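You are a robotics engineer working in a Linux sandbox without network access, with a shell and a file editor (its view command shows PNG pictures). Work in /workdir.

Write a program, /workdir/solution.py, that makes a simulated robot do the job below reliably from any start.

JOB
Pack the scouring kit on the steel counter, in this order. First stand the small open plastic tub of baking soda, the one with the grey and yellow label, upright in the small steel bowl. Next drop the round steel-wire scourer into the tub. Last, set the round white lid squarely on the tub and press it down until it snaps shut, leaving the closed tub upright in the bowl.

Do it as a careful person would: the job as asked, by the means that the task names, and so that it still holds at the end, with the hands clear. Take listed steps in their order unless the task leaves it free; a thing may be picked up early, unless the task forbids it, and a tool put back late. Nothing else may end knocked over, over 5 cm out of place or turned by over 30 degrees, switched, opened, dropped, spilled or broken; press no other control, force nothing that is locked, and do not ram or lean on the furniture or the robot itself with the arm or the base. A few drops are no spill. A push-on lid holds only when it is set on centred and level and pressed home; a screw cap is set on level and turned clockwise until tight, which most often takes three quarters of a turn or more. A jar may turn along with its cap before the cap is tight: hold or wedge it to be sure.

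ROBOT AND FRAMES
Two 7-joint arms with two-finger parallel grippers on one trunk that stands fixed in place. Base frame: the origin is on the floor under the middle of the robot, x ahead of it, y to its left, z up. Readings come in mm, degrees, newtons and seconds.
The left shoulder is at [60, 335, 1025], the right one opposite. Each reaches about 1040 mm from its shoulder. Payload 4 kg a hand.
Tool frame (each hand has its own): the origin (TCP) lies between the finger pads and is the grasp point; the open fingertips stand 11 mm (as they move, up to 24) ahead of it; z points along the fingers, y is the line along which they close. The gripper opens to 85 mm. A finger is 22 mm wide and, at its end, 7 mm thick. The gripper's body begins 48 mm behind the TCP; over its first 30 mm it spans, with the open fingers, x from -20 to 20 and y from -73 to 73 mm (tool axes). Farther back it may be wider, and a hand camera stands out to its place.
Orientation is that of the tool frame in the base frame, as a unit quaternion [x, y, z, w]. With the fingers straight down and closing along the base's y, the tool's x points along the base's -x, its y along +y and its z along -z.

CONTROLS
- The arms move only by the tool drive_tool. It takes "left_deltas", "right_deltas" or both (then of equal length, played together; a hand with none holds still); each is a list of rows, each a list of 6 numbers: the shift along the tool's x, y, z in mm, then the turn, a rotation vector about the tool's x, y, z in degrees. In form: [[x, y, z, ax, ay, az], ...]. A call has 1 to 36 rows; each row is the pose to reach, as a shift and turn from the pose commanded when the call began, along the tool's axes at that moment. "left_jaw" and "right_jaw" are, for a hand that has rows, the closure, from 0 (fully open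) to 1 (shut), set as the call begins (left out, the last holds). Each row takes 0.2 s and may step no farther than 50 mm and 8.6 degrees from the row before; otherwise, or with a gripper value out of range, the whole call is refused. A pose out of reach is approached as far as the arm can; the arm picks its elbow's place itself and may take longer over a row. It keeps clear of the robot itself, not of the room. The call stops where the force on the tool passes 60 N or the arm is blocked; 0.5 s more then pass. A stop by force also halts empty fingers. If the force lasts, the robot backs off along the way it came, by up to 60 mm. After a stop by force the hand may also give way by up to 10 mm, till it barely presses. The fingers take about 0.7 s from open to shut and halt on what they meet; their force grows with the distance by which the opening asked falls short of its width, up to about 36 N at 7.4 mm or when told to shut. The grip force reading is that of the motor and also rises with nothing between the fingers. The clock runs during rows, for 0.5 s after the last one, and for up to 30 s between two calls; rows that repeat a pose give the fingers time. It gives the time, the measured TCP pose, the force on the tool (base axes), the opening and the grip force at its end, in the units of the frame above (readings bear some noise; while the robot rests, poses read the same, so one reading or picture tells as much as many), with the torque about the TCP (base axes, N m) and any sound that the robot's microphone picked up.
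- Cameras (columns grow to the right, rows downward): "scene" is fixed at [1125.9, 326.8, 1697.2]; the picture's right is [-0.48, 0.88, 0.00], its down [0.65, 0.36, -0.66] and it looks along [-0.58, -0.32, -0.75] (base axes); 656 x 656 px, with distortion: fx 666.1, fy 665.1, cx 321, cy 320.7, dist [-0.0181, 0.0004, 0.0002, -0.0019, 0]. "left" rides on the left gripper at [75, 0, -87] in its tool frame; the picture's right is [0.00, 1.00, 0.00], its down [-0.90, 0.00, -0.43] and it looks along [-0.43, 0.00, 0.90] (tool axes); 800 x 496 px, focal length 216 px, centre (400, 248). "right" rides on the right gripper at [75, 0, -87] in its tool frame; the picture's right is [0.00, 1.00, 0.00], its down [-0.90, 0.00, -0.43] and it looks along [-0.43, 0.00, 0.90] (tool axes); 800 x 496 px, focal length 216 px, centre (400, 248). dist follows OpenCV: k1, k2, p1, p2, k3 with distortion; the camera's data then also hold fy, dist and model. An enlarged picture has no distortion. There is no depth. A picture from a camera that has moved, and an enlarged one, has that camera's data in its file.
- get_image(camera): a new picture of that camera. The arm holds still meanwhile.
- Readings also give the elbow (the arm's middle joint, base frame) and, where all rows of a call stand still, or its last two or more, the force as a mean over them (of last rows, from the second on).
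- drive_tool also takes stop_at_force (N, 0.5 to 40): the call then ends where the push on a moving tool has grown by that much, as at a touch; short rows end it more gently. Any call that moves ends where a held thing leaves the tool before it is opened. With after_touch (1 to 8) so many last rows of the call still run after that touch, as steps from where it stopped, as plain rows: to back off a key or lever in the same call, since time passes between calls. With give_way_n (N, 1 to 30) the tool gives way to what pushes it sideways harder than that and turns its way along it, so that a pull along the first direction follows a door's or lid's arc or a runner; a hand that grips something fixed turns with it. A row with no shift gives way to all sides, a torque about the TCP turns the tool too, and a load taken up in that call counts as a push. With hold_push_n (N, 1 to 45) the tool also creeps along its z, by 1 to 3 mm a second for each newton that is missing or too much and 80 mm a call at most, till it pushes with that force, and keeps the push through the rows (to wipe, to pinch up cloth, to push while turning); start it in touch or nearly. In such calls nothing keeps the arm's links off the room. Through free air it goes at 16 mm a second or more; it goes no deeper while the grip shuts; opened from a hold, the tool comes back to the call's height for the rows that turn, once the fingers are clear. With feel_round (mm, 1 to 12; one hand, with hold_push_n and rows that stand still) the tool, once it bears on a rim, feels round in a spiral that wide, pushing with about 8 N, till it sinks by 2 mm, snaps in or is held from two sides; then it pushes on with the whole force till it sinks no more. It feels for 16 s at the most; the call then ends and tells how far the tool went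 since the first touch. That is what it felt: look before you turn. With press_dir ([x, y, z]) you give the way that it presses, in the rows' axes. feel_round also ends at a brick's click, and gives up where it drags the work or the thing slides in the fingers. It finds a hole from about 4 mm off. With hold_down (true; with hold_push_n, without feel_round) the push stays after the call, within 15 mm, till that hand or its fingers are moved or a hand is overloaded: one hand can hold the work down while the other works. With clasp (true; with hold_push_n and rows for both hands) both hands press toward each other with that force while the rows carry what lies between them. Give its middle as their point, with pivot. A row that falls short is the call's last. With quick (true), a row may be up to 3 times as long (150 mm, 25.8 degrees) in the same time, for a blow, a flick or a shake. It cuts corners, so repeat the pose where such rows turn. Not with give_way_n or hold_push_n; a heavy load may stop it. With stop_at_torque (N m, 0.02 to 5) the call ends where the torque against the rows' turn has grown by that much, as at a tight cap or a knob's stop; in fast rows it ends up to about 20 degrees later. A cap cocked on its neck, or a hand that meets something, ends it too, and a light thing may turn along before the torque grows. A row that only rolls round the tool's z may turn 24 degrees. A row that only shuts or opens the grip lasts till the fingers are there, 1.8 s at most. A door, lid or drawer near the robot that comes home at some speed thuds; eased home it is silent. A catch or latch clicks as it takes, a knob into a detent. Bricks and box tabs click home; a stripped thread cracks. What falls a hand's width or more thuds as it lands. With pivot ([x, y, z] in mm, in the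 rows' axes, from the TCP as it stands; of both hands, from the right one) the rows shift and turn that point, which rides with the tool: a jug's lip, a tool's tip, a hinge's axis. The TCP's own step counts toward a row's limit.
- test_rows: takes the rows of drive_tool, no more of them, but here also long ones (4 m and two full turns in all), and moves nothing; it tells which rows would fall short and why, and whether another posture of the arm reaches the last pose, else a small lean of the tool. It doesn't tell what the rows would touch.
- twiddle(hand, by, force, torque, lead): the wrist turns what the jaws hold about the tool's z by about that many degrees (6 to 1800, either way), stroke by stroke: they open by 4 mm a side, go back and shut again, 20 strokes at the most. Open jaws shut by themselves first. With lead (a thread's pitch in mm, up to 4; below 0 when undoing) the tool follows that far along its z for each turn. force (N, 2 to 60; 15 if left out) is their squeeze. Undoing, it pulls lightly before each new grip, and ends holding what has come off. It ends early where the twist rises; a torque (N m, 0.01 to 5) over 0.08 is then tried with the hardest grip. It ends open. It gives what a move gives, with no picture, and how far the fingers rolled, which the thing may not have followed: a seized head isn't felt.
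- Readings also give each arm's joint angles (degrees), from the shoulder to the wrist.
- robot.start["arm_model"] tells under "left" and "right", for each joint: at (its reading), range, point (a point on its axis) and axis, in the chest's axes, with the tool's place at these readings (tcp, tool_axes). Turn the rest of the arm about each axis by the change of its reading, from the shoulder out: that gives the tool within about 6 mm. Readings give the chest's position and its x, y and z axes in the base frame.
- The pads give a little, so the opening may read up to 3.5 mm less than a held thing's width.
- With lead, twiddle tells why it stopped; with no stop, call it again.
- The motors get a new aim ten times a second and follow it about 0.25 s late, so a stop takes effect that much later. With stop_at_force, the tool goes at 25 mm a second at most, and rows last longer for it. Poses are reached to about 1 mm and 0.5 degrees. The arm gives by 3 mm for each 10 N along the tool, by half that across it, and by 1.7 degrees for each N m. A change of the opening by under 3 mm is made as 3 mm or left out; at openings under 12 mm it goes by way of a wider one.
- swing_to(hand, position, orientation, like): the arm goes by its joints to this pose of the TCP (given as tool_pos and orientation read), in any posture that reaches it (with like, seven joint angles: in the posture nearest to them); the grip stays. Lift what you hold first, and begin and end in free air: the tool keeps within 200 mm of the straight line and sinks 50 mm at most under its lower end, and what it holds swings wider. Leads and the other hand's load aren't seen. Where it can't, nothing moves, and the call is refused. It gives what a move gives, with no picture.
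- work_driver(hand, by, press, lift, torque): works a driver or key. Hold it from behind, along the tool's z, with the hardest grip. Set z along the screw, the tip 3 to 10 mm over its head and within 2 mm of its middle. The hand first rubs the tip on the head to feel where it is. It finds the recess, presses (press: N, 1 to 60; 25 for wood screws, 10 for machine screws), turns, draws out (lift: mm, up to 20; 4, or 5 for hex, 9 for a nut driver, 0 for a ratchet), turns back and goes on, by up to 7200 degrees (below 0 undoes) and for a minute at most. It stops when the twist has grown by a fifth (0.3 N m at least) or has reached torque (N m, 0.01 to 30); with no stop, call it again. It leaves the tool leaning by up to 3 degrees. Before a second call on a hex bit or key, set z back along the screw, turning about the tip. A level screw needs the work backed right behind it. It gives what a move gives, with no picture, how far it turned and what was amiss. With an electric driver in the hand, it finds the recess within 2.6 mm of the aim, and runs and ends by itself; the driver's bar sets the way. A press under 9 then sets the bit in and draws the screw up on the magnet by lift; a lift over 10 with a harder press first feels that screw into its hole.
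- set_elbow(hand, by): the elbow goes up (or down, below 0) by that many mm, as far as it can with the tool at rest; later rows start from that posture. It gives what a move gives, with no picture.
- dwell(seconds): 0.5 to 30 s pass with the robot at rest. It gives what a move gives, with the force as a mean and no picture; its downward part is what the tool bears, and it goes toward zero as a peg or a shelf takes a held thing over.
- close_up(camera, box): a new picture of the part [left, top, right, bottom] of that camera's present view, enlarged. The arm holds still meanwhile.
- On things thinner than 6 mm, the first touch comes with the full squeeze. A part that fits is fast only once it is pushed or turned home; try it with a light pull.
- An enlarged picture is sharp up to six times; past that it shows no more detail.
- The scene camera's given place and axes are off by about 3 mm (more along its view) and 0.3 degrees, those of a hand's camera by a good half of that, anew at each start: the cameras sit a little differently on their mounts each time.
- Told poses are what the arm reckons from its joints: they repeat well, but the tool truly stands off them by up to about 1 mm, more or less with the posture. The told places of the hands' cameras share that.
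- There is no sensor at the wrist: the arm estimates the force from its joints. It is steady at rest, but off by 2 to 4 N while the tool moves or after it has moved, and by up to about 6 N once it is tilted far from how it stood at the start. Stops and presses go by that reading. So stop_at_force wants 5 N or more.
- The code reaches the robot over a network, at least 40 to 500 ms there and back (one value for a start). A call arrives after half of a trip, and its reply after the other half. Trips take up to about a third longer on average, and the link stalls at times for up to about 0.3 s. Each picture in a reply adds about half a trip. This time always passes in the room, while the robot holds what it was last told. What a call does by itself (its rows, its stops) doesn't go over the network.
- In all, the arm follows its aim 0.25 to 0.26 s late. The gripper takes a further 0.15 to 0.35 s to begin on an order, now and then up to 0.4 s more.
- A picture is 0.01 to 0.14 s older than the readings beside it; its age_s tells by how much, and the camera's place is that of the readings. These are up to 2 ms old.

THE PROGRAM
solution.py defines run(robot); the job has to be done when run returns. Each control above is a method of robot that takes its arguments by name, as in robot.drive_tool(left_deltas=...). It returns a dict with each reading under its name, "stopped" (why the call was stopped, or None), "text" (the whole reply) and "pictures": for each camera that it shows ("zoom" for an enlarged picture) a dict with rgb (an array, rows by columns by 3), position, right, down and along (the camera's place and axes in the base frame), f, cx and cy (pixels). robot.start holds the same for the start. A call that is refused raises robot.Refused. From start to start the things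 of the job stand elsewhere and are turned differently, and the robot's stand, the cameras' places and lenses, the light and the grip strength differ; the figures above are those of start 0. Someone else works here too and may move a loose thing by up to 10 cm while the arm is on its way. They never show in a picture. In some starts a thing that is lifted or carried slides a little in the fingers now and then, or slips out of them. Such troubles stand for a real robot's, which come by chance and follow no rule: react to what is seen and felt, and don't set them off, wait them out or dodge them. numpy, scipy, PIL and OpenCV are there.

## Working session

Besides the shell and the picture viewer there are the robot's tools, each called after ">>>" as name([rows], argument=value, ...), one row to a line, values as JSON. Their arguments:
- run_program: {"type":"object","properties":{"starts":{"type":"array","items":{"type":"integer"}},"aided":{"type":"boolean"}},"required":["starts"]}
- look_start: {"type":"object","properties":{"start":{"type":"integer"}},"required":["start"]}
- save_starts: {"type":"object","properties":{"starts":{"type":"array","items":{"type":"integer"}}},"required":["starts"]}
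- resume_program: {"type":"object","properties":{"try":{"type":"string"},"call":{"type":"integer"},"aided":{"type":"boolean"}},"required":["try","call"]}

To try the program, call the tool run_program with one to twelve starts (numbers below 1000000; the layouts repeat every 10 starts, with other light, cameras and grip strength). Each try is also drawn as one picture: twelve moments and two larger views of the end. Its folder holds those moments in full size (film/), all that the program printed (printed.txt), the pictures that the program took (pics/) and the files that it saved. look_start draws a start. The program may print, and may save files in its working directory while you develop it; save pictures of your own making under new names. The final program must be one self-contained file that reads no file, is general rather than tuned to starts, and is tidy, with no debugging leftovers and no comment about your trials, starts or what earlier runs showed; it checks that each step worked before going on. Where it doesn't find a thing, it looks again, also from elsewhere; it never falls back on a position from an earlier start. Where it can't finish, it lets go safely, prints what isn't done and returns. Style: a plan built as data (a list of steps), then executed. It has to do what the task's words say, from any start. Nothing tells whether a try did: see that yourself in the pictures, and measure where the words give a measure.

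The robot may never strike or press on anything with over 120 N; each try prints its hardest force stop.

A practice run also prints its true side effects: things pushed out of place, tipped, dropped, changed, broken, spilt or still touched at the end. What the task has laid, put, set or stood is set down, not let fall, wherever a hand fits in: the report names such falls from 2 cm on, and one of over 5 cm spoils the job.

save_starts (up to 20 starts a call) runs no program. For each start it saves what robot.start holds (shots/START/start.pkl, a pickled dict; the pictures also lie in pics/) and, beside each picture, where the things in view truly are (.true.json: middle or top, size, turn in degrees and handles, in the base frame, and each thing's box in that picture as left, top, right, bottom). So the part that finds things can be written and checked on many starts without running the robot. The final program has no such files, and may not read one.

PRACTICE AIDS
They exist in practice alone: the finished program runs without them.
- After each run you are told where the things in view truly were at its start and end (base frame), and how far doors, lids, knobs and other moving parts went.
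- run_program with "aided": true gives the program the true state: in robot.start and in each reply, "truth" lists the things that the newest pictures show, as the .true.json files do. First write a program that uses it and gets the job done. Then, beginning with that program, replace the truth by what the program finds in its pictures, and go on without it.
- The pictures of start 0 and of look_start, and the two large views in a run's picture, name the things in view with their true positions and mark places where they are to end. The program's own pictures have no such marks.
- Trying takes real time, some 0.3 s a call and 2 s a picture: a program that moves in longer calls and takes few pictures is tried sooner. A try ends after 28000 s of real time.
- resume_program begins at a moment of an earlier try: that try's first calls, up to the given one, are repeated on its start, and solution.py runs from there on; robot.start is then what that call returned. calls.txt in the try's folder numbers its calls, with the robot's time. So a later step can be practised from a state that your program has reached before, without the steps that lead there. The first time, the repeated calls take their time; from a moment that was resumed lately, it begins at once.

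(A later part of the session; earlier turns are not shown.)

View /workdir/v.png

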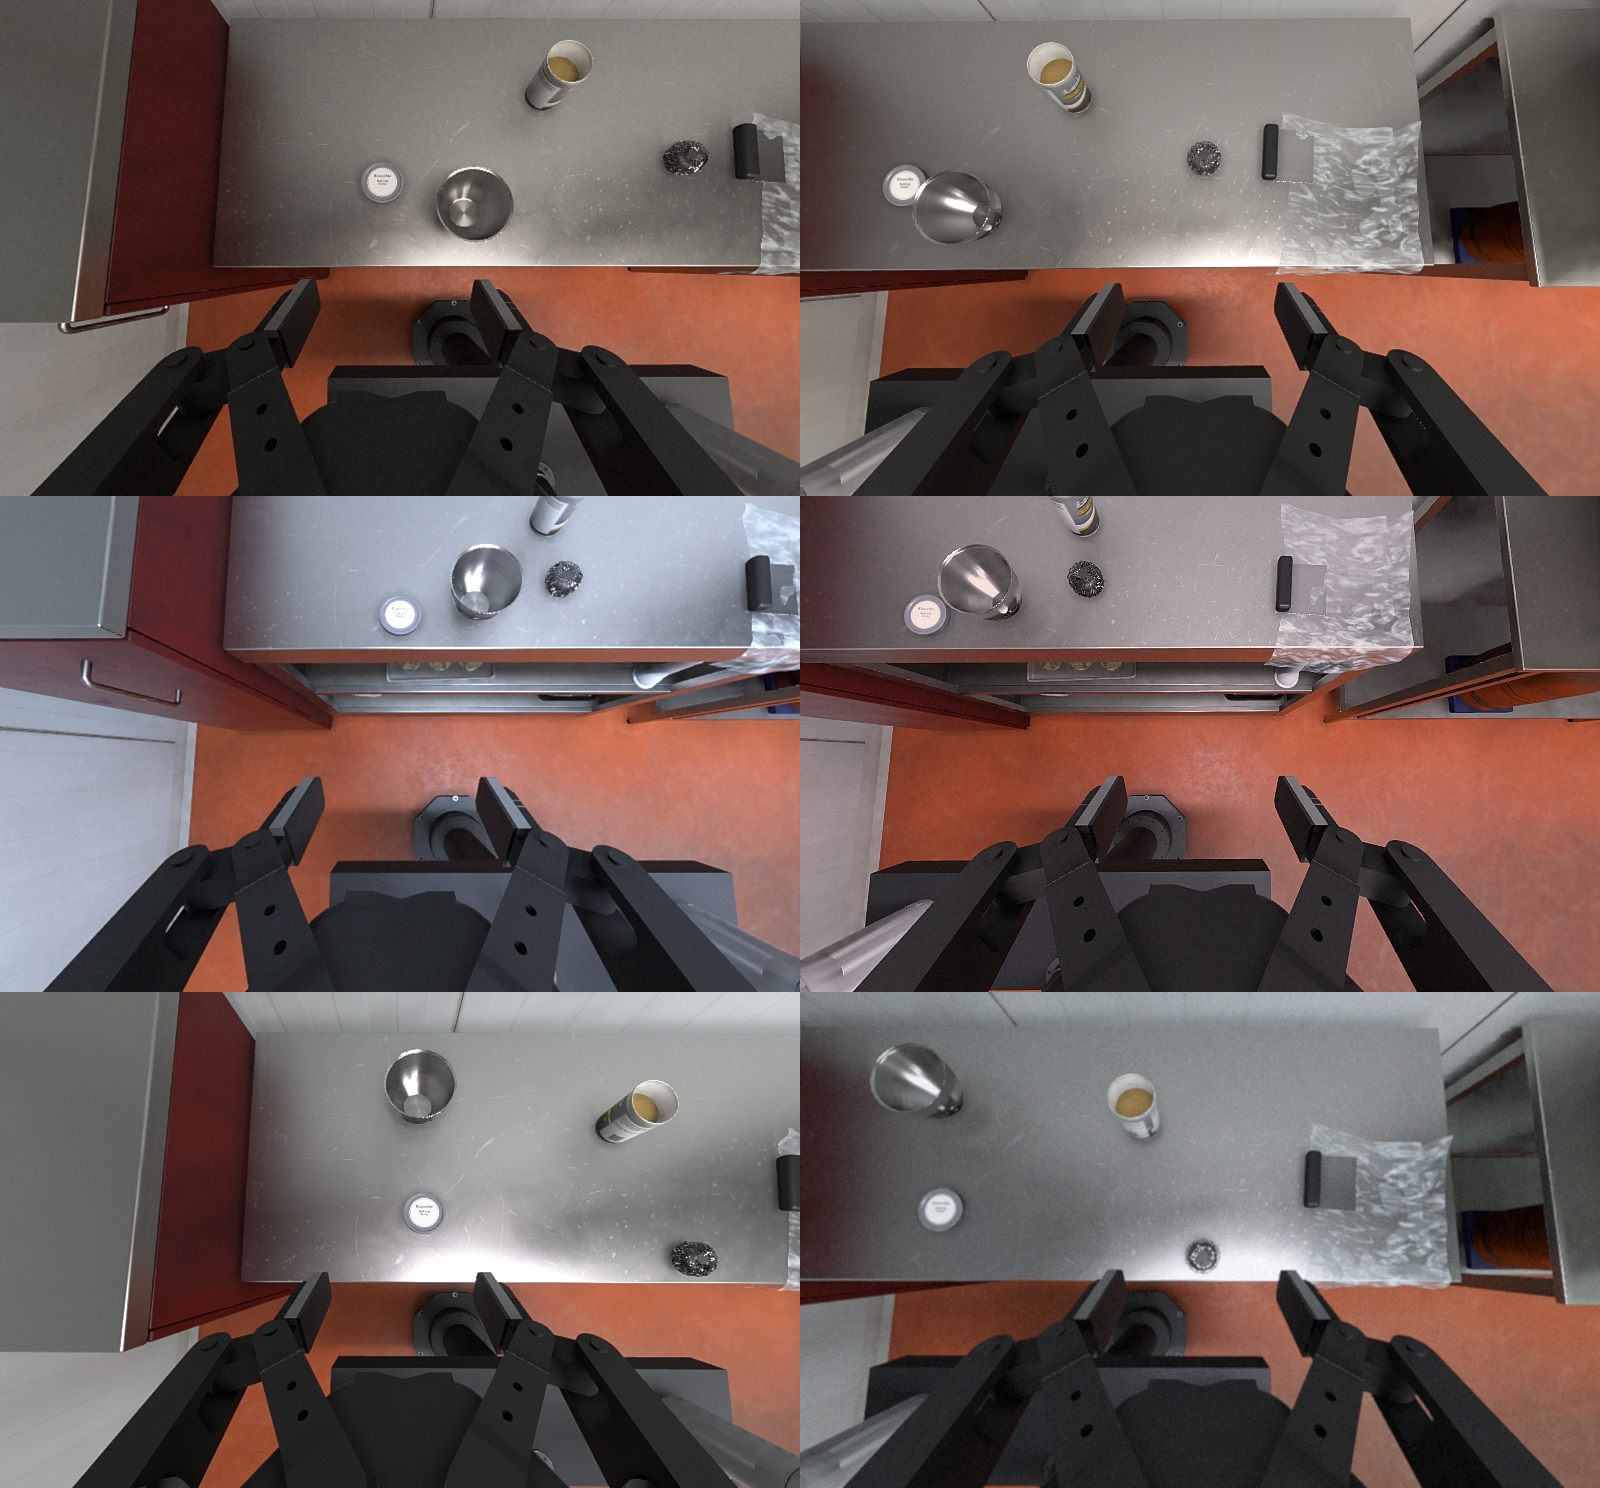

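View /workdir/v2.png

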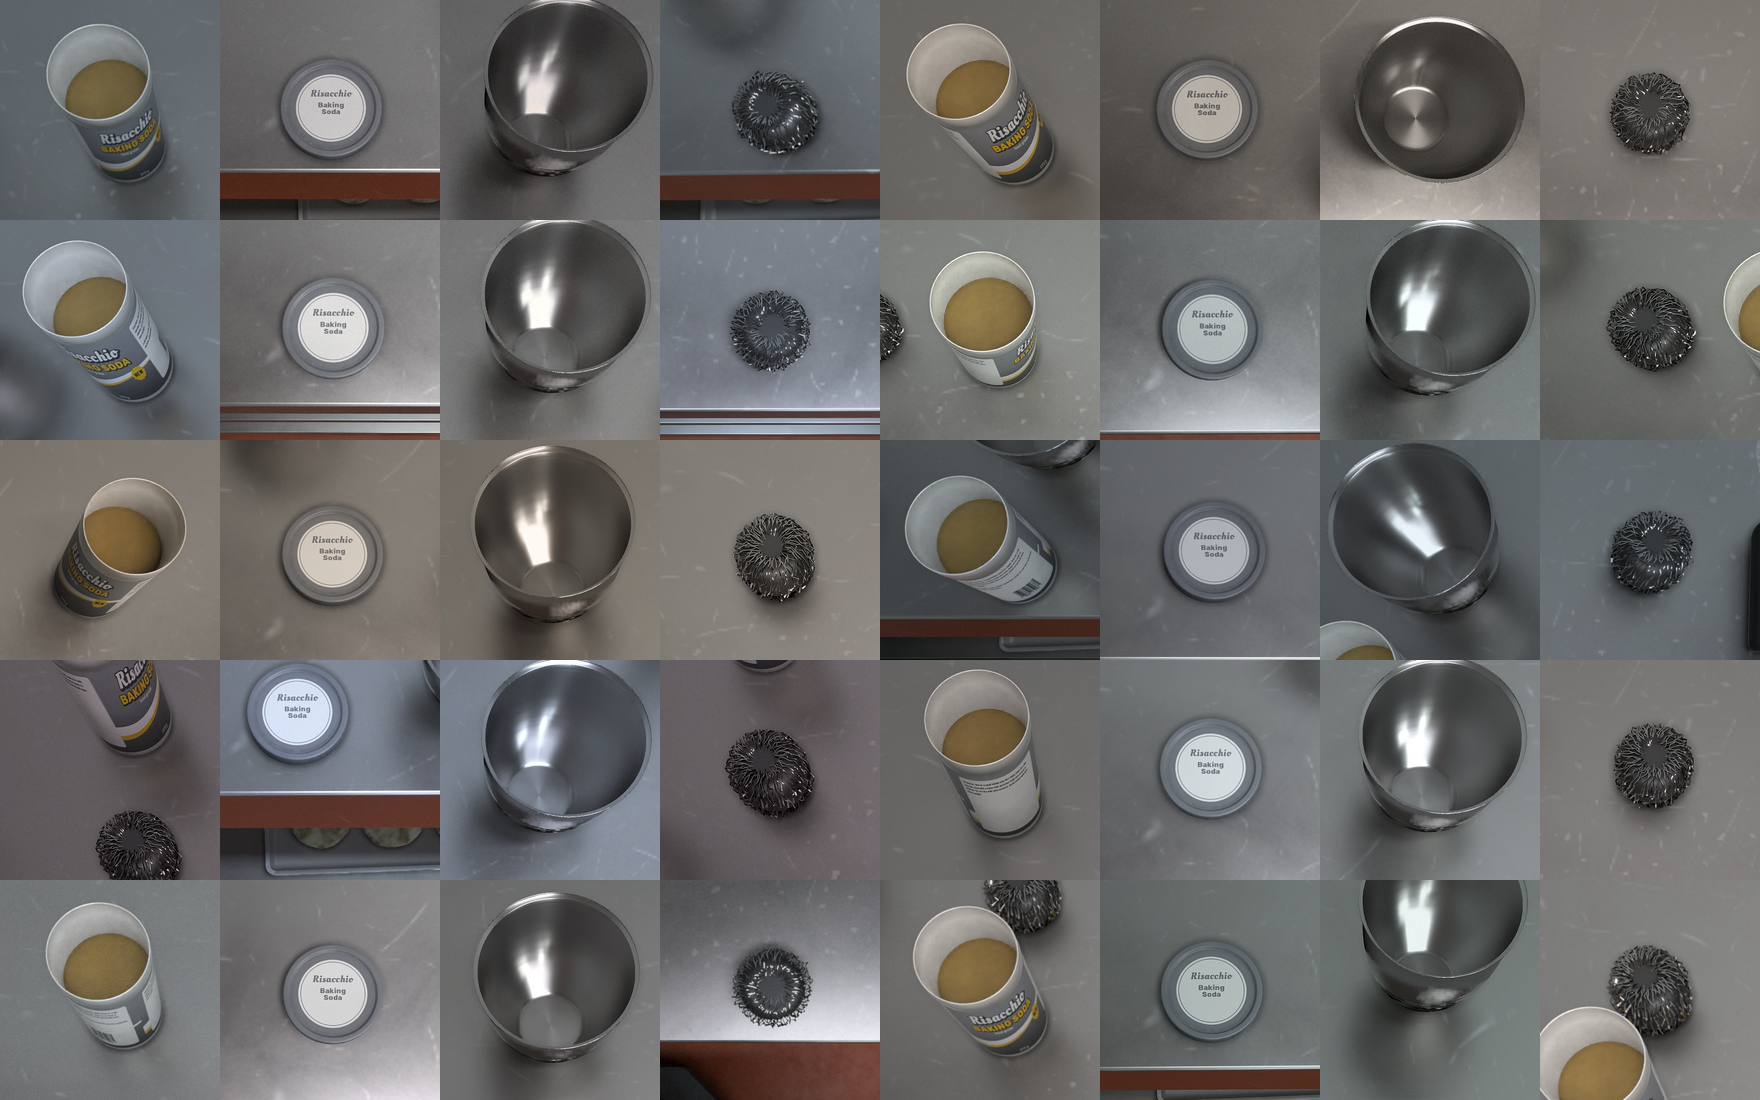

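```bash
cd /workdir; cat > dev/a_head.py <<'EOF'
"""Pack the scouring kit: tub into the bowl, scourer into the tub, lid snapped on.

Lengths are in mm, angles in degrees, all places in the robot's base frame.
"""
from dataclasses import dataclass, field
from itertools import product

import cv2
import numpy as np
from scipy.ndimage import gaussian_filter1d
from scipy.optimize import least_squares
from scipy.spatial.transform import Rotation

UP = np.array([0.0, 0.0, 1.0])
FLAT = np.array([1.0, 1.0, 0.0])
HANDS = ("left", "right")


# --------------------------------------------------------------------------- the things

@dataclass(frozen=True)
class Ring:
    """A circle that shows on a thing, `drop` below its top."""
    radius: float
    drop: float
    look: str    # "line": bright line, "fall": darker outside, "edge": any step, "tan": tan inside


@dataclass(frozen=True)
class Shape:
    radius: float
    height: float
    rings: tuple = ()


SHAPES = {
    "tub": Shape(43.0, 85.5, (Ring(42.3, 0.2, "line"),)),
    "bowl": Shape(71.5, 69.0, (Ring(70.5, 0.8, "edge"),)),
    "lid": Shape(47.0, 9.6, (Ring(32.0, 2.0, "fall"),)),
    "scourer": Shape(37.0, 35.0),
}


@dataclass
class Thing:
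    """Where a thing is: the middle of its top and the direction of its axis."""
    kind: str
    top: np.ndarray
    axis: np.ndarray = field(default_factory=UP.copy)
    support: float = 0.0

    @property
    def foot(self):
        return self.top - SHAPES[self.kind].height * self.axis

    @property
    def lean(self):
        return angle(self.axis, UP)


# --------------------------------------------------------------------------- geometry

def unit(vector):
    return vector / np.linalg.norm(vector, axis=-1, keepdims=True)


def angle(a, b):
    return float(np.degrees(np.arccos(np.clip(unit(a) @ unit(b), -1, 1))))


def apart(a, b):
    """Level distance between two points."""
    return float(np.linalg.norm((a - b)[:2]))


def heading(azimuth):
    return np.array([np.cos(np.radians(azimuth)), np.sin(np.radians(azimuth)), 0.0])


def attitude(azimuth, tilt):
    """Tool axes: fingers leaning `tilt` from straight down towards `azimuth`, camera on top."""
    sin, cos = np.sin(np.radians(tilt)), np.cos(np.radians(tilt))
    x, z = cos * heading(azimuth) + sin * UP, sin * heading(azimuth) - cos * UP
    return np.column_stack([x, np.cross(z, x), z])


def turn_onto(a, b):
    """The smallest rotation that takes direction a to direction b."""
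    return Rotation.align_vectors([b], [a])[0].as_matrix()


def spokes(axis, count):
    """Unit vectors spread evenly round an axis."""
    phi = np.linspace(0, 2 * np.pi, count, endpoint=False)
    return np.column_stack([np.cos(phi), np.sin(phi), 0 * phi]) @ turn_onto(UP, axis).T

EOF
cat > dev/b_vision.py <<'EOF'

# --------------------------------------------------------------------------- pictures

class View:
    """A picture with its camera; reads brightness and colour at points of the room."""

    def __init__(self, picture):
        self.eye = np.array(picture["position"], float)
        self.axes = np.array([picture["right"], picture["down"], picture["along"]], float)
        self.focal = np.array([picture["f"], picture.get("fy", picture["f"])], float)
        self.middle = np.array([picture["cx"], picture["cy"]], float)
        self.dist = picture.get("dist", np.zeros(5))
        logs = np.log(picture["rgb"].astype(np.float32) + 12)
        self.size = np.array(logs.shape[1::-1])
        self.bright = logs.mean(axis=2)
        self.tan = (logs[..., 0] + logs[..., 1]) / 2 - logs[..., 2] - abs(logs[..., 0] - logs[..., 1])

    def pixels(self, points):
        local = (points - self.eye) @ self.axes.T
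        x, y = np.moveaxis(local[..., :2] / np.maximum(local[..., 2:], 1.0), -1, 0)
        k1, k2, p1, p2, _ = self.dist
        r2 = np.minimum(x * x + y * y, 4.0)
        radial = 1 + k1 * r2 + k2 * r2 * r2
        bent = np.stack([x * radial + 2 * p1 * x * y + p2 * (r2 + 2 * x * x),
                         y * radial + 2 * p2 * x * y + p1 * (r2 + 2 * y * y)], axis=-1)
        return bent * self.focal + self.middle

    def grain(self, point):
        """The width that a pixel has at a point."""
        return max((point - self.eye) @ self.axes[2], 1.0) / self.focal[0]

    def read(self, image, points):
        """Values of an image at a grid of points; NaN outside the picture."""
        where = np.clip(self.pixels(points) - 0.5, -9, 9999).astype(np.float32)
        return cv2.remap(image, where, None, cv2.INTER_LINEAR, borderValue=np.nan)


def level_grid(xs, ys, z):
    return np.stack(np.broadcast_arrays(xs[:, None], ys[None, :], z), axis=-1)


def filtered(image, kernel):
    return cv2.filter2D(image.astype(np.float32), -1, (kernel / np.abs(kernel).sum()).astype(np.float32))


def polar(radius, cell):
    """Distance and direction of each cell of a square kernel."""
    steps = np.arange(-int(radius / cell) - 3, int(radius / cell) + 4) * cell
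    x, y = np.meshgrid(steps, steps, indexing="ij")
    return np.hypot(x, y), np.arctan2(y, x)


def circle_map(image, radius, cell, bright_inside):
    """For each cell, how well the image's edges follow a circle round it (1 at best)."""
    image = cv2.GaussianBlur(image, (0, 0), 0.7)
    slope = np.nan_to_num(np.gradient(image, axis=0) + 1j * np.gradient(image, axis=1))
    slope /= np.hypot(abs(slope), 0.015)
    r, phi = polar(radius, cell)
    band = np.exp(-0.5 * ((r - radius) / (0.6 * cell)) ** 2)
    slope, phi = (-slope, phi) if bright_inside else (slope ** 2, 2 * phi)
    return 2 / np.pi * (filtered(slope.real, band * np.cos(phi)) + filtered(slope.imag, band * np.sin(phi)))


def likeness(view, kind, xs, ys, ground):
    """For each place of a grid, how much the view looks as if the thing stood there."""
    shape, cell = SHAPES[kind], xs[1] - xs[0]
    if kind == "scourer":
        image = view.read(view.bright, level_grid(xs, ys, ground + 0.55 * shape.height))
        r, _ = polar(shape.radius + 20, cell)
        rough = np.minimum(np.nan_to_num(np.hypot(*np.gradient(image))), 0.2) / 0.2
        inner = filtered(rough, (r > 12) & (r < shape.radius - 3))
        outer = filtered(rough, (r > shape.radius + 8) & (r < shape.radius + 20))
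        return 0.6 * (inner - outer) + 0.5 * circle_map(-image, shape.radius, cell, True)
    ring = shape.rings[0]
    grid = level_grid(xs, ys, ground + shape.height - ring.drop)
    image = view.read(view.bright, grid)
    score = circle_map(image, ring.radius, cell, ring.look == "fall")
    if kind == "tub":
        r, _ = polar(shape.radius, cell)
        tan = np.nan_to_num(view.read(view.tan, grid)) > np.median(view.tan) + 0.15
        score *= 0.4 + np.minimum(3 * filtered(tan, r < shape.radius - 3), 0.6)
    return score


def candidates(views, kind, ground, cell=2.5, count=3):
    """The likeliest places of a thing that stands at the given height, best first."""
    xs, ys = np.arange(250, 1150, cell), np.arange(-750, 750, cell)
    maps = [cv2.dilate(likeness(view, kind, xs, ys, ground), np.ones((3, 3))) for view in views]
    score = cv2.GaussianBlur(np.sum(np.maximum(maps, 0) ** 2, axis=0), (0, 0), 1.0)
    found = []
    for _ in range(count):
        i, j = np.unravel_index(score.argmax(), score.shape)
        found.append(Thing(kind, np.array([xs[i], ys[j], ground + SHAPES[kind].height]), support=score[i, j]))
        score[np.hypot(xs[:, None] - xs[i], ys[None, :] - ys[j]) < 25] = 0
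    return found


def counter_height(views):
    """The height at which the round things line up best in all views."""
    def agreement(z):
        return sum(candidates(views, kind, z, count=1)[0].support for kind in ("tub", "bowl", "lid"))
    rough = max(np.arange(700.0, 921.0, 10.0), key=agreement)
    return max(rough + np.arange(-6.0, 6.1, 3.0), key=agreement)


def trace(view, thing, ring, reach, count=120):
    """Sight lines to the points of a ring that show within `reach` of where it is expected."""
    centre = thing.top - ring.drop * thing.axis
    step = max(0.6 * view.grain(centre), 0.1)
    offsets = np.arange(-int((1.5 * reach + 3) / step), int((1.5 * reach + 3) / step) + 1) * step
    fine = spokes(thing.axis, 5 * count)
    points = centre + (ring.radius + offsets)[None, :, None] * fine[:, None, :]
    profiles = view.read(view.tan if ring.look == "tan" else view.bright, points).reshape(count, 5, -1).mean(axis=1)
    width = max(1.8, 0.35 / step)
    order = 2 if ring.look == "line" else 1
    response = -np.nan_to_num(gaussian_filter1d(profiles, width, order=order, mode="nearest")) * width ** order
    response = abs(response) if ring.look == "edge" else np.maximum(response, 0)
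    floor = 0.004 + 2 * np.percentile(response, 60, axis=1, keepdims=True)
    votes = response / (response + 2 * floor)

    shifts = np.linspace(-reach, reach, 2 * int(min(reach / (width * step), 14)) + 3)
    trials = np.array(list(product(shifts, shifts, shifts[abs(shifts) <= reach / 3])))
    phi = (np.arange(count) + 0.4) * 2 * np.pi / count
    paths = trials @ np.array([np.cos(phi), np.sin(phi), np.ones(count)]) / step + len(offsets) // 2
    paths = np.clip(np.round(paths).astype(int), 1, len(offsets) - 2)
    rows = np.arange(count)
    path = paths[votes[rows, paths].sum(axis=1).argmax()]

    near = abs(np.arange(len(offsets)) - path[:, None]) <= 1.2 * width + (shifts[1] - shifts[0]) / step / 2
    peak = np.clip((response * near).argmax(axis=1), 1, len(offsets) - 2)
    before, at, after = (response[rows, peak + k] for k in (-1, 0, 1))
    good = (at > floor[:, 0]) & (at > before) & (at >= after)
    radii = ring.radius + offsets[peak] + step * (after - before) / np.maximum(2 * (2 * at - before - after), 1e-9)
    return (centre + radii[:, None] * fine[2::5] - view.eye)[good]


def fit_rings(views, guess, reach=6.0, rise=8.0, lean=0.05):
    """Refine a round thing's pose; `rise` and `lean` tell how far its height and axis may be off."""
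    def posed(p):
        return Thing(guess.kind, p[:3].copy(), unit(np.append(p[3:], 1.0)))

    def misses(p):
        thing, parts = posed(p), []
        for view, ring, sights in traced:
            centre = thing.top - ring.drop * thing.axis
            hits = view.eye + sights * ((centre - view.eye) @ thing.axis / (sights @ thing.axis))[:, None]
            parts.append((np.linalg.norm(hits - centre, axis=1) - ring.radius) / tolerance(view))
        return np.concatenate(parts)

    def tolerance(view):
        return (0.5 if guess.kind == "bowl" else 0.12) + 0.5 * view.grain(guess.top)

    def soft(p):
        m = misses(p)
        return np.concatenate([m / np.sqrt(1 + m * m / 2), (p[2:] - start[2:]) / slack])

    start = np.append(guess.top, guess.axis[:2] / guess.axis[2])
    slack = np.array([rise, np.radians(lean), np.radians(lean)])
    pose = start
    for span in (reach, min(reach, 2.5), 1.0):
        traced = [(view, ring, trace(view, posed(pose), ring, span))
                  for view in views for ring in SHAPES[guess.kind].rings]
        pose = least_squares(soft, pose, x_scale=[1, 1, 1, 0.02, 0.02]).x
    found = posed(pose)
    found.support = float(np.sum(abs(misses(pose)) < 1.5) / (120 * len(traced)))
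    return found


def fit_scourer(view, guess):
    """Centre a guess on the patch of wiry texture; support is how much of the scourer it fills."""
    shape, cell = SHAPES["scourer"], 0.5
    span = np.arange(-75, 75.1, cell)
    grid = level_grid(guess.top[0] + span, guess.top[1] + span, guess.top[2] - 0.45 * shape.height)
    image = view.read(view.bright, grid)
    detail = np.nan_to_num(cv2.GaussianBlur(image, (0, 0), 1.0) - cv2.GaussianBlur(image, (0, 0), 2.5))
    wiry = cv2.morphologyEx((abs(detail) > 0.035).astype(np.uint8), cv2.MORPH_CLOSE, np.ones((7, 7)))
    wiry = cv2.morphologyEx(wiry, cv2.MORPH_OPEN, np.ones((9, 9)))
    r, _ = polar(shape.radius + 10, cell)
    fill = filtered(wiry, (r > 14) & (r < shape.radius))
    score = fill - 0.7 * filtered(wiry, (r > shape.radius) & (r < shape.radius + 10))
    i, j = np.unravel_index(score.argmax(), score.shape)
    return Thing("scourer", np.append(grid[i, j, :2], guess.top[2]), support=float(score[i, j]))

EOF
cat > dev/t1.py <<'EOF'
import pickle,time,sys
exec(open('dev/a_head.py').read()+open('dev/b_vision.py').read())
np.set_printoptions(precision=1,suppress=True,linewidth=170)
N={'baking soda tub':'tub','small steel bowl':'bowl','steel scourer':'scourer','lid':'lid'}
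for i in range(10):
    D=pickle.load(open(f'runs/015_start{i}/data.pkl','rb'))
    V=[View(D['survey'][c]) for c in ('left','right','scene')]
    t=time.time(); z=counter_height(V) if len(sys.argv)>1 else 804; print(i,'z',z,round(time.time()-t,1))
    for n,Z in sorted(D['zoom'],key=lambda a:a[0]):
        k=N[n]; c=candidates(V,k,z); tr=D['truth'][n]
        f=fit_scourer(View(Z),c[0]) if k=='scourer' else fit_rings([View(Z)],c[0])
        # wrong-class scores
        w=[]
        for n2,Z2 in D['zoom']:
            if n2!=n:
                g=Thing(k,np.append(D['truth'][n2][:2],c[0].top[2])); w.append((fit_scourer(View(Z2),g) if k=='scourer' else fit_rings([View(Z2)],g)).support)
        print(f'  {k:8}',(c[0].top-tr)[:2],np.round([x.support for x in c],2).tolist(),'fit',(f.top-tr)[:2],round(f.foot[2]-804,1),round(f.support,2),'wrong',round(max(w),2))
EOF
python3 dev/t1.py z
```

```text
0 z 800.0 11.7
  tub      [ 3. -1.] [1.9500000476837158, 0.25999999046325684, 0.20999999344348907] fit [-1.5 -2.3] -0.9 1.0 wrong 0.12
  lid      [ 0.  -2.5] [2.7899999618530273, 1.100000023841858, 0.6499999761581421] fit [ 2.5 -0.9] -2.2 1.0 wrong 0.42
  bowl     [-1.  -0.5] [1.899999976158142, 0.23999999463558197, 0.18000000715255737] fit [19.5 -9.8] -19.2 0.91 wrong 0.12
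  scourer  [ 0.5 -3. ] [1.340000033378601, 0.5400000214576721, 0.5099999904632568] fit [2.  0.5] -4.0 0.75 wrong 0.54
1 z 803.0 10.3
  tub      [0.5 3. ] [2.0399999618530273, 0.3799999952316284, 0.28999999165534973] fit [-4.3  1.1] 1.2 1.0 wrong 0.2
  lid      [0.  3.5] [2.609999895095825, 0.7699999809265137, 0.5799999833106995] fit [0.5 4.7] -0.8 1.0 wrong 0.44
  bowl     [-1.5  4.5] [1.2400000095367432, 0.4099999964237213, 0.25] fit [-1.2  5.6] 5.0 0.97 wrong 0.11
  scourer  [ 3.5 -1.5] [1.6299999952316284, 0.550000011920929, 0.36000001430511475] fit [0.5 1.5] -1.0 0.85 wrong 0.54
2 z 803.0 10.2
  tub      [ 5.5 -1. ] [1.7799999713897705, 0.33000001311302185, 0.20999999344348907] fit [-3.3  0. ] 3.7 1.0 wrong 0.17
  lid      [ 6.  -2.5] [2.430000066757202, 0.6299999952316284, 0.550000011920929] fit [ 5.  -1.3] 0.3 1.0 wrong 0.47
  bowl     [ 4.5 -3.5] [1.2699999809265137, 0.25999999046325684, 0.23000000417232513] fit [20.3 -8.1] -15.5 0.94 wrong 0.17
  scourer  [ 5.  -3.5] [1.5399999618530273, 0.5899999737739563, 0.47999998927116394] fit [0. 1.] -1.0 0.93 wrong 0.42
3 z 807.0 11.3
  tub      [1.  1.5] [1.5800000429153442, 0.38999998569488525, 0.28999999165534973] fit [-2.  -0.7] 4.9 1.0 wrong 0.26
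  lid      [-0.5  0. ] [1.940000057220459, 1.3600000143051147, 0.800000011920929] fit [ 0.8 -1.6] -0.2 1.0 wrong 0.38
  bowl     [-2.5  2.5] [1.4800000190734863, 0.25999999046325684, 0.23000000417232513] fit [ 8.7 -3.3] -7.5 0.68 wrong 0.12
  scourer  [2.5 2.5] [1.399999976158142, 0.4300000071525574, 0.36000001430511475] fit [2.5 3. ] 3.0 0.79 wrong 0.34
4 z 800.0 11.8
  tub      [-3.  0.] [2.0299999713897705, 0.38999998569488525, 0.25] fit [-2.1 -0.4] -4.3 1.0 wrong 0.1
  lid      [-2.5 -2.5] [2.890000104904175, 0.6299999952316284, 0.5799999833106995] fit [-0.5 -0.4] -6.7 1.0 wrong 0.39
  bowl     [-5.  -2.5] [1.809999942779541, 0.2199999988079071, 0.1599999964237213] fit [-4.5 -0.9] -2.2 0.9 wrong 0.07
  scourer  [-4.  -6.5] [1.25, 0.5899999737739563, 0.5] fit [2. 0.] -4.0 0.75 wrong 0.44
5 z 803.0 8.4
  tub      [2.5 2.5] [1.5399999618530273, 0.33000001311302185, 0.20999999344348907] fit [ 1.5 -0.1] -0.8 1.0 wrong 0.1
  lid      [2. 0.] [2.8399999141693115, 1.059999942779541, 0.8700000047683716] fit [-0.6 -2. ] -0.4 1.0 wrong 0.37
  bowl     [2. 1.] [1.7599999904632568, 0.3499999940395355, 0.25] fit [-0.1 -1.1] -0.0 0.82 wrong 0.22
  scourer  [-2.   7.5] [1.0700000524520874, 0.5299999713897705, 0.41999998688697815] fit [2.5 0. ] -1.0 0.76 wrong 0.46
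6 z 803.0 9.1
  tub      [2.  2.5] [0.6899999976158142, 0.1599999964237213, 0.15000000596046448] fit [-11.7   3.5] -0.3 0.05 wrong 0.19
  lid      [52.5 30. ] [2.8399999141693115, 1.2300000190734863, 0.6700000166893005] fit [54.1 28.8] 0.9 1.0 wrong 0.49
  bowl     [ 1.5 -2. ] [1.7599999904632568, 0.23000000417232513, 0.18000000715255737] fit [15.4 -8.2] -14.9 0.93 wrong 0.09
  scourer  [ 1. -1.] [1.350000023841858, 0.550000011920929, 0.550000011920929] fit [5.  4.5] -1.0 0.74 wrong 0.38
7 z 806.0 8.5
  tub      [3. 0.] [1.8700000047683716, 0.2199999988079071, 0.1599999964237213] fit [-0.7 -1.4] 3.4 1.0 wrong 0.13
  lid      [1. 0.] [2.9100000858306885, 0.699999988079071, 0.6200000047683716] fit [2.2 0.5] 0.1 1.0 wrong 0.35
  bowl     [2. 0.] [1.409999966621399, 0.23999999463558197, 0.23999999463558197] fit [17.  -5.4] -16.1 0.94 wrong 0.12
  scourer  [ 1.5 -3. ] [1.6399999856948853, 0.5299999713897705, 0.47999998927116394] fit [ 4.5 -1.5] 2.0 0.8 wrong 0.35
8 z 803.0 8.1
  tub      [-2.   4.5] [1.4600000381469727, 0.3199999928474426, 0.2800000011920929] fit [ 1.4 -1.8] 3.5 1.0 wrong 0.19
  lid      [-0.5  0. ] [2.809999942779541, 0.75, 0.699999988079071] fit [-1.2 -0.7] -8.6 1.0 wrong 0.34
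  bowl     [-2.  2.] [1.1399999856948853, 0.23000000417232513, 0.2199999988079071] fit [-4.8 -1.2] -3.0 0.91 wrong 0.16
  scourer  [1.5 1.5] [1.3799999952316284, 0.41999998688697815, 0.38999998569488525] fit [ 2.  -0.5] -1.0 0.94 wrong 0.4
9 z 803.0 8.1
  tub      [1.5 6. ] [1.7000000476837158, 0.4399999976158142, 0.30000001192092896] fit [-3.8 -0.2] 5.4 1.0 wrong 0.09
  lid      [-1.5  5. ] [2.7300000190734863, 0.5799999833106995, 0.550000011920929] fit [0.2 0.6] -0.6 1.0 wrong 0.42
  bowl     [-0.5  6.5] [1.0, 0.20999999344348907, 0.17000000178813934] fit [ 9.9 -0.4] -7.5 0.5 wrong 0.13
  scourer  [-3.  6.] [1.1100000143051147, 0.5400000214576721, 0.5199999809265137] fit [10.5  6.5] -1.0 0.72 wrong 0.54
```

```bash
cd /workdir; cat > dev/t2.py <<'EOF'
import pickle,time,sys
exec(open('dev/a_head.py').read()+open('dev/b_vision.py').read())
rows=[]
def unwrap(Z,top,r0,r1):
    V=View(Z); rr=np.arange(r0,r1,0.1); sp=spokes(UP,560)
    im=V.read(Z['rgb'].astype(np.float32),top+rr[:,None,None]*sp[None])
    im=np.nan_to_num(im).astype(np.uint8).copy()
    for r in range(int(np.ceil(r0/5))*5,int(r1),5):
        y=int((r-r0)*10); im[y,:14]=(255,0,0); cv2.putText(im,str(r),(16,y+4),0,0.35,(255,255,0))
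    return im
for i in (0,1,4,8):
    D=pickle.load(open(f'runs/015_start{i}/data.pkl','rb')); Z=dict(D['zoom']); T=D['truth']
    a=unwrap(Z['small steel bowl'],np.append(T['small steel bowl'][:2],872.5),60,77)
    l=fit_rings([View(Z['lid'])],Thing('lid',np.append(T['lid'][:2],813.6)),rise=0.01)
    b=unwrap(Z['lid'],l.top-2*UP,26,43)
    t=fit_rings([View(Z['baking soda tub'])],Thing('tub',np.append(T['baking soda tub'][:2],889.5)),rise=0.01)
    c=unwrap(Z['baking soda tub'],t.top,33,50)
    rows.append(np.hstack([a,b,c]))
cv2.imwrite('v.png',np.vstack(rows)[...,::-1])
EOF
python3 dev/t2.py
```

```text
(no output)
```

View /workdir/v.png

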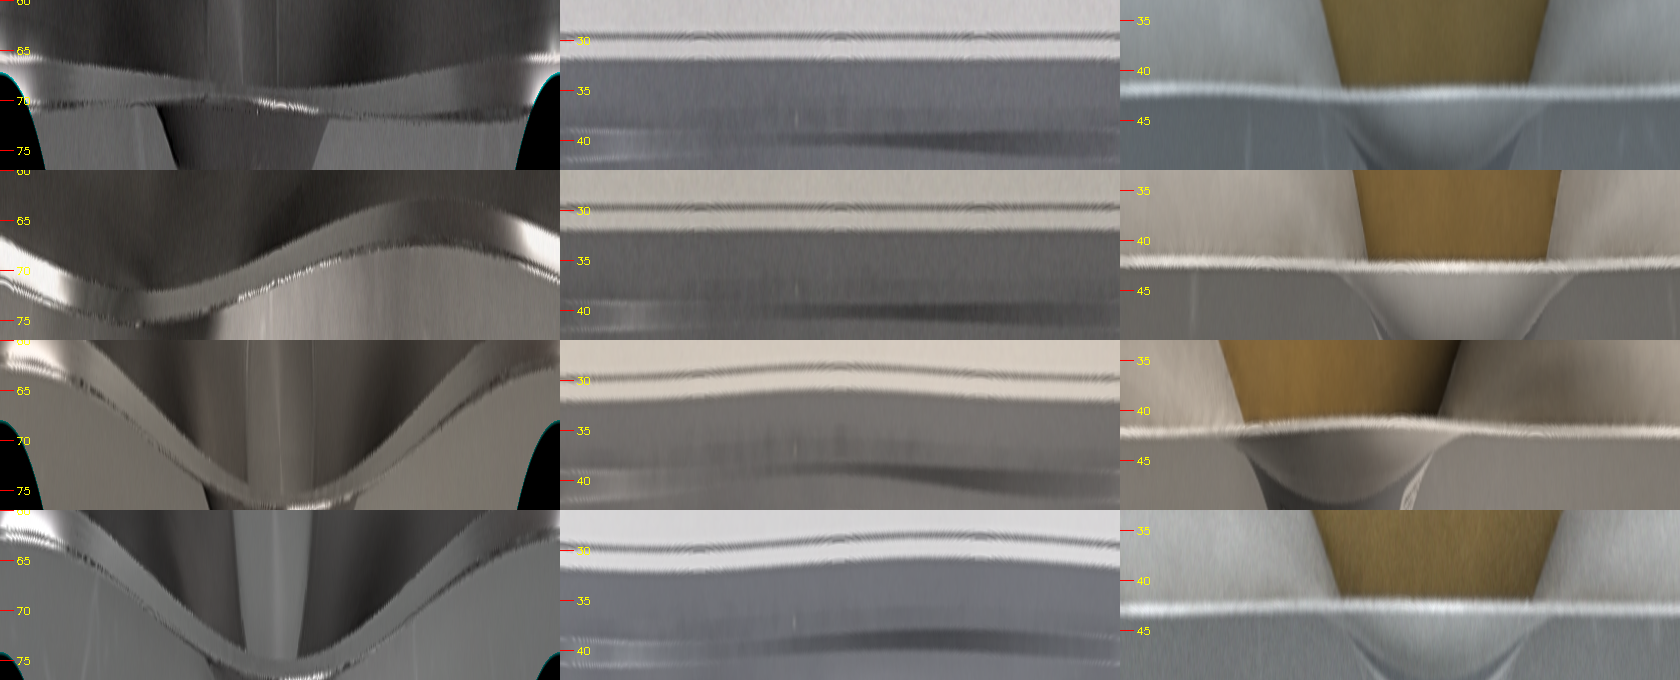

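```bash
cd /workdir
cat > dev/t3.py <<'EOF'
import json,sys
from PIL import Image
exec(open('dev/a_head.py').read()+open('dev/b_vision.py').read())
def load(f):
    P=json.load(open(f[:-4]+'.json')); P['rgb']=np.array(Image.open(f).convert('RGB')); return P
out=[]
for f in ['runs/003_start0/pics/039_zoom.png','runs/011_start0/pics/047_zoom.png']:
    P=load(f); V=View(P)
    a,d=V.axes[2],V.axes[1]; x=-.9028*d-.4302*a; z=.9028*a-.4302*d; R=np.column_stack([x,V.axes[0],z]); p=V.eye-R@[75,0,-87]
    im=np.clip((P['rgb']/255.)**0.6*255,0,255).astype(np.uint8).copy()
    for s in(1,-1):
        for y in (42.5,49.5):
            q=V.pixels(p+np.array([[11,s*y,-26],[11,s*y,11],[-11,s*y,11],[-11,s*y,-26]])@R.T)
            cv2.polylines(im,[(q*16-8).astype(np.int32)],True,(255,0,0) if y<43 else (0,255,0),1,cv2.LINE_AA,4)
    out.append(np.hstack([cv2.resize(im[140:,:230],None,fx=1.7,fy=1.7),cv2.resize(im[140:,-230:],None,fx=1.7,fy=1.7)]))
cv2.imwrite('v.png',np.hstack(out)[...,::-1])
EOF
python3 dev/t3.py
```

```text
(no output)
```

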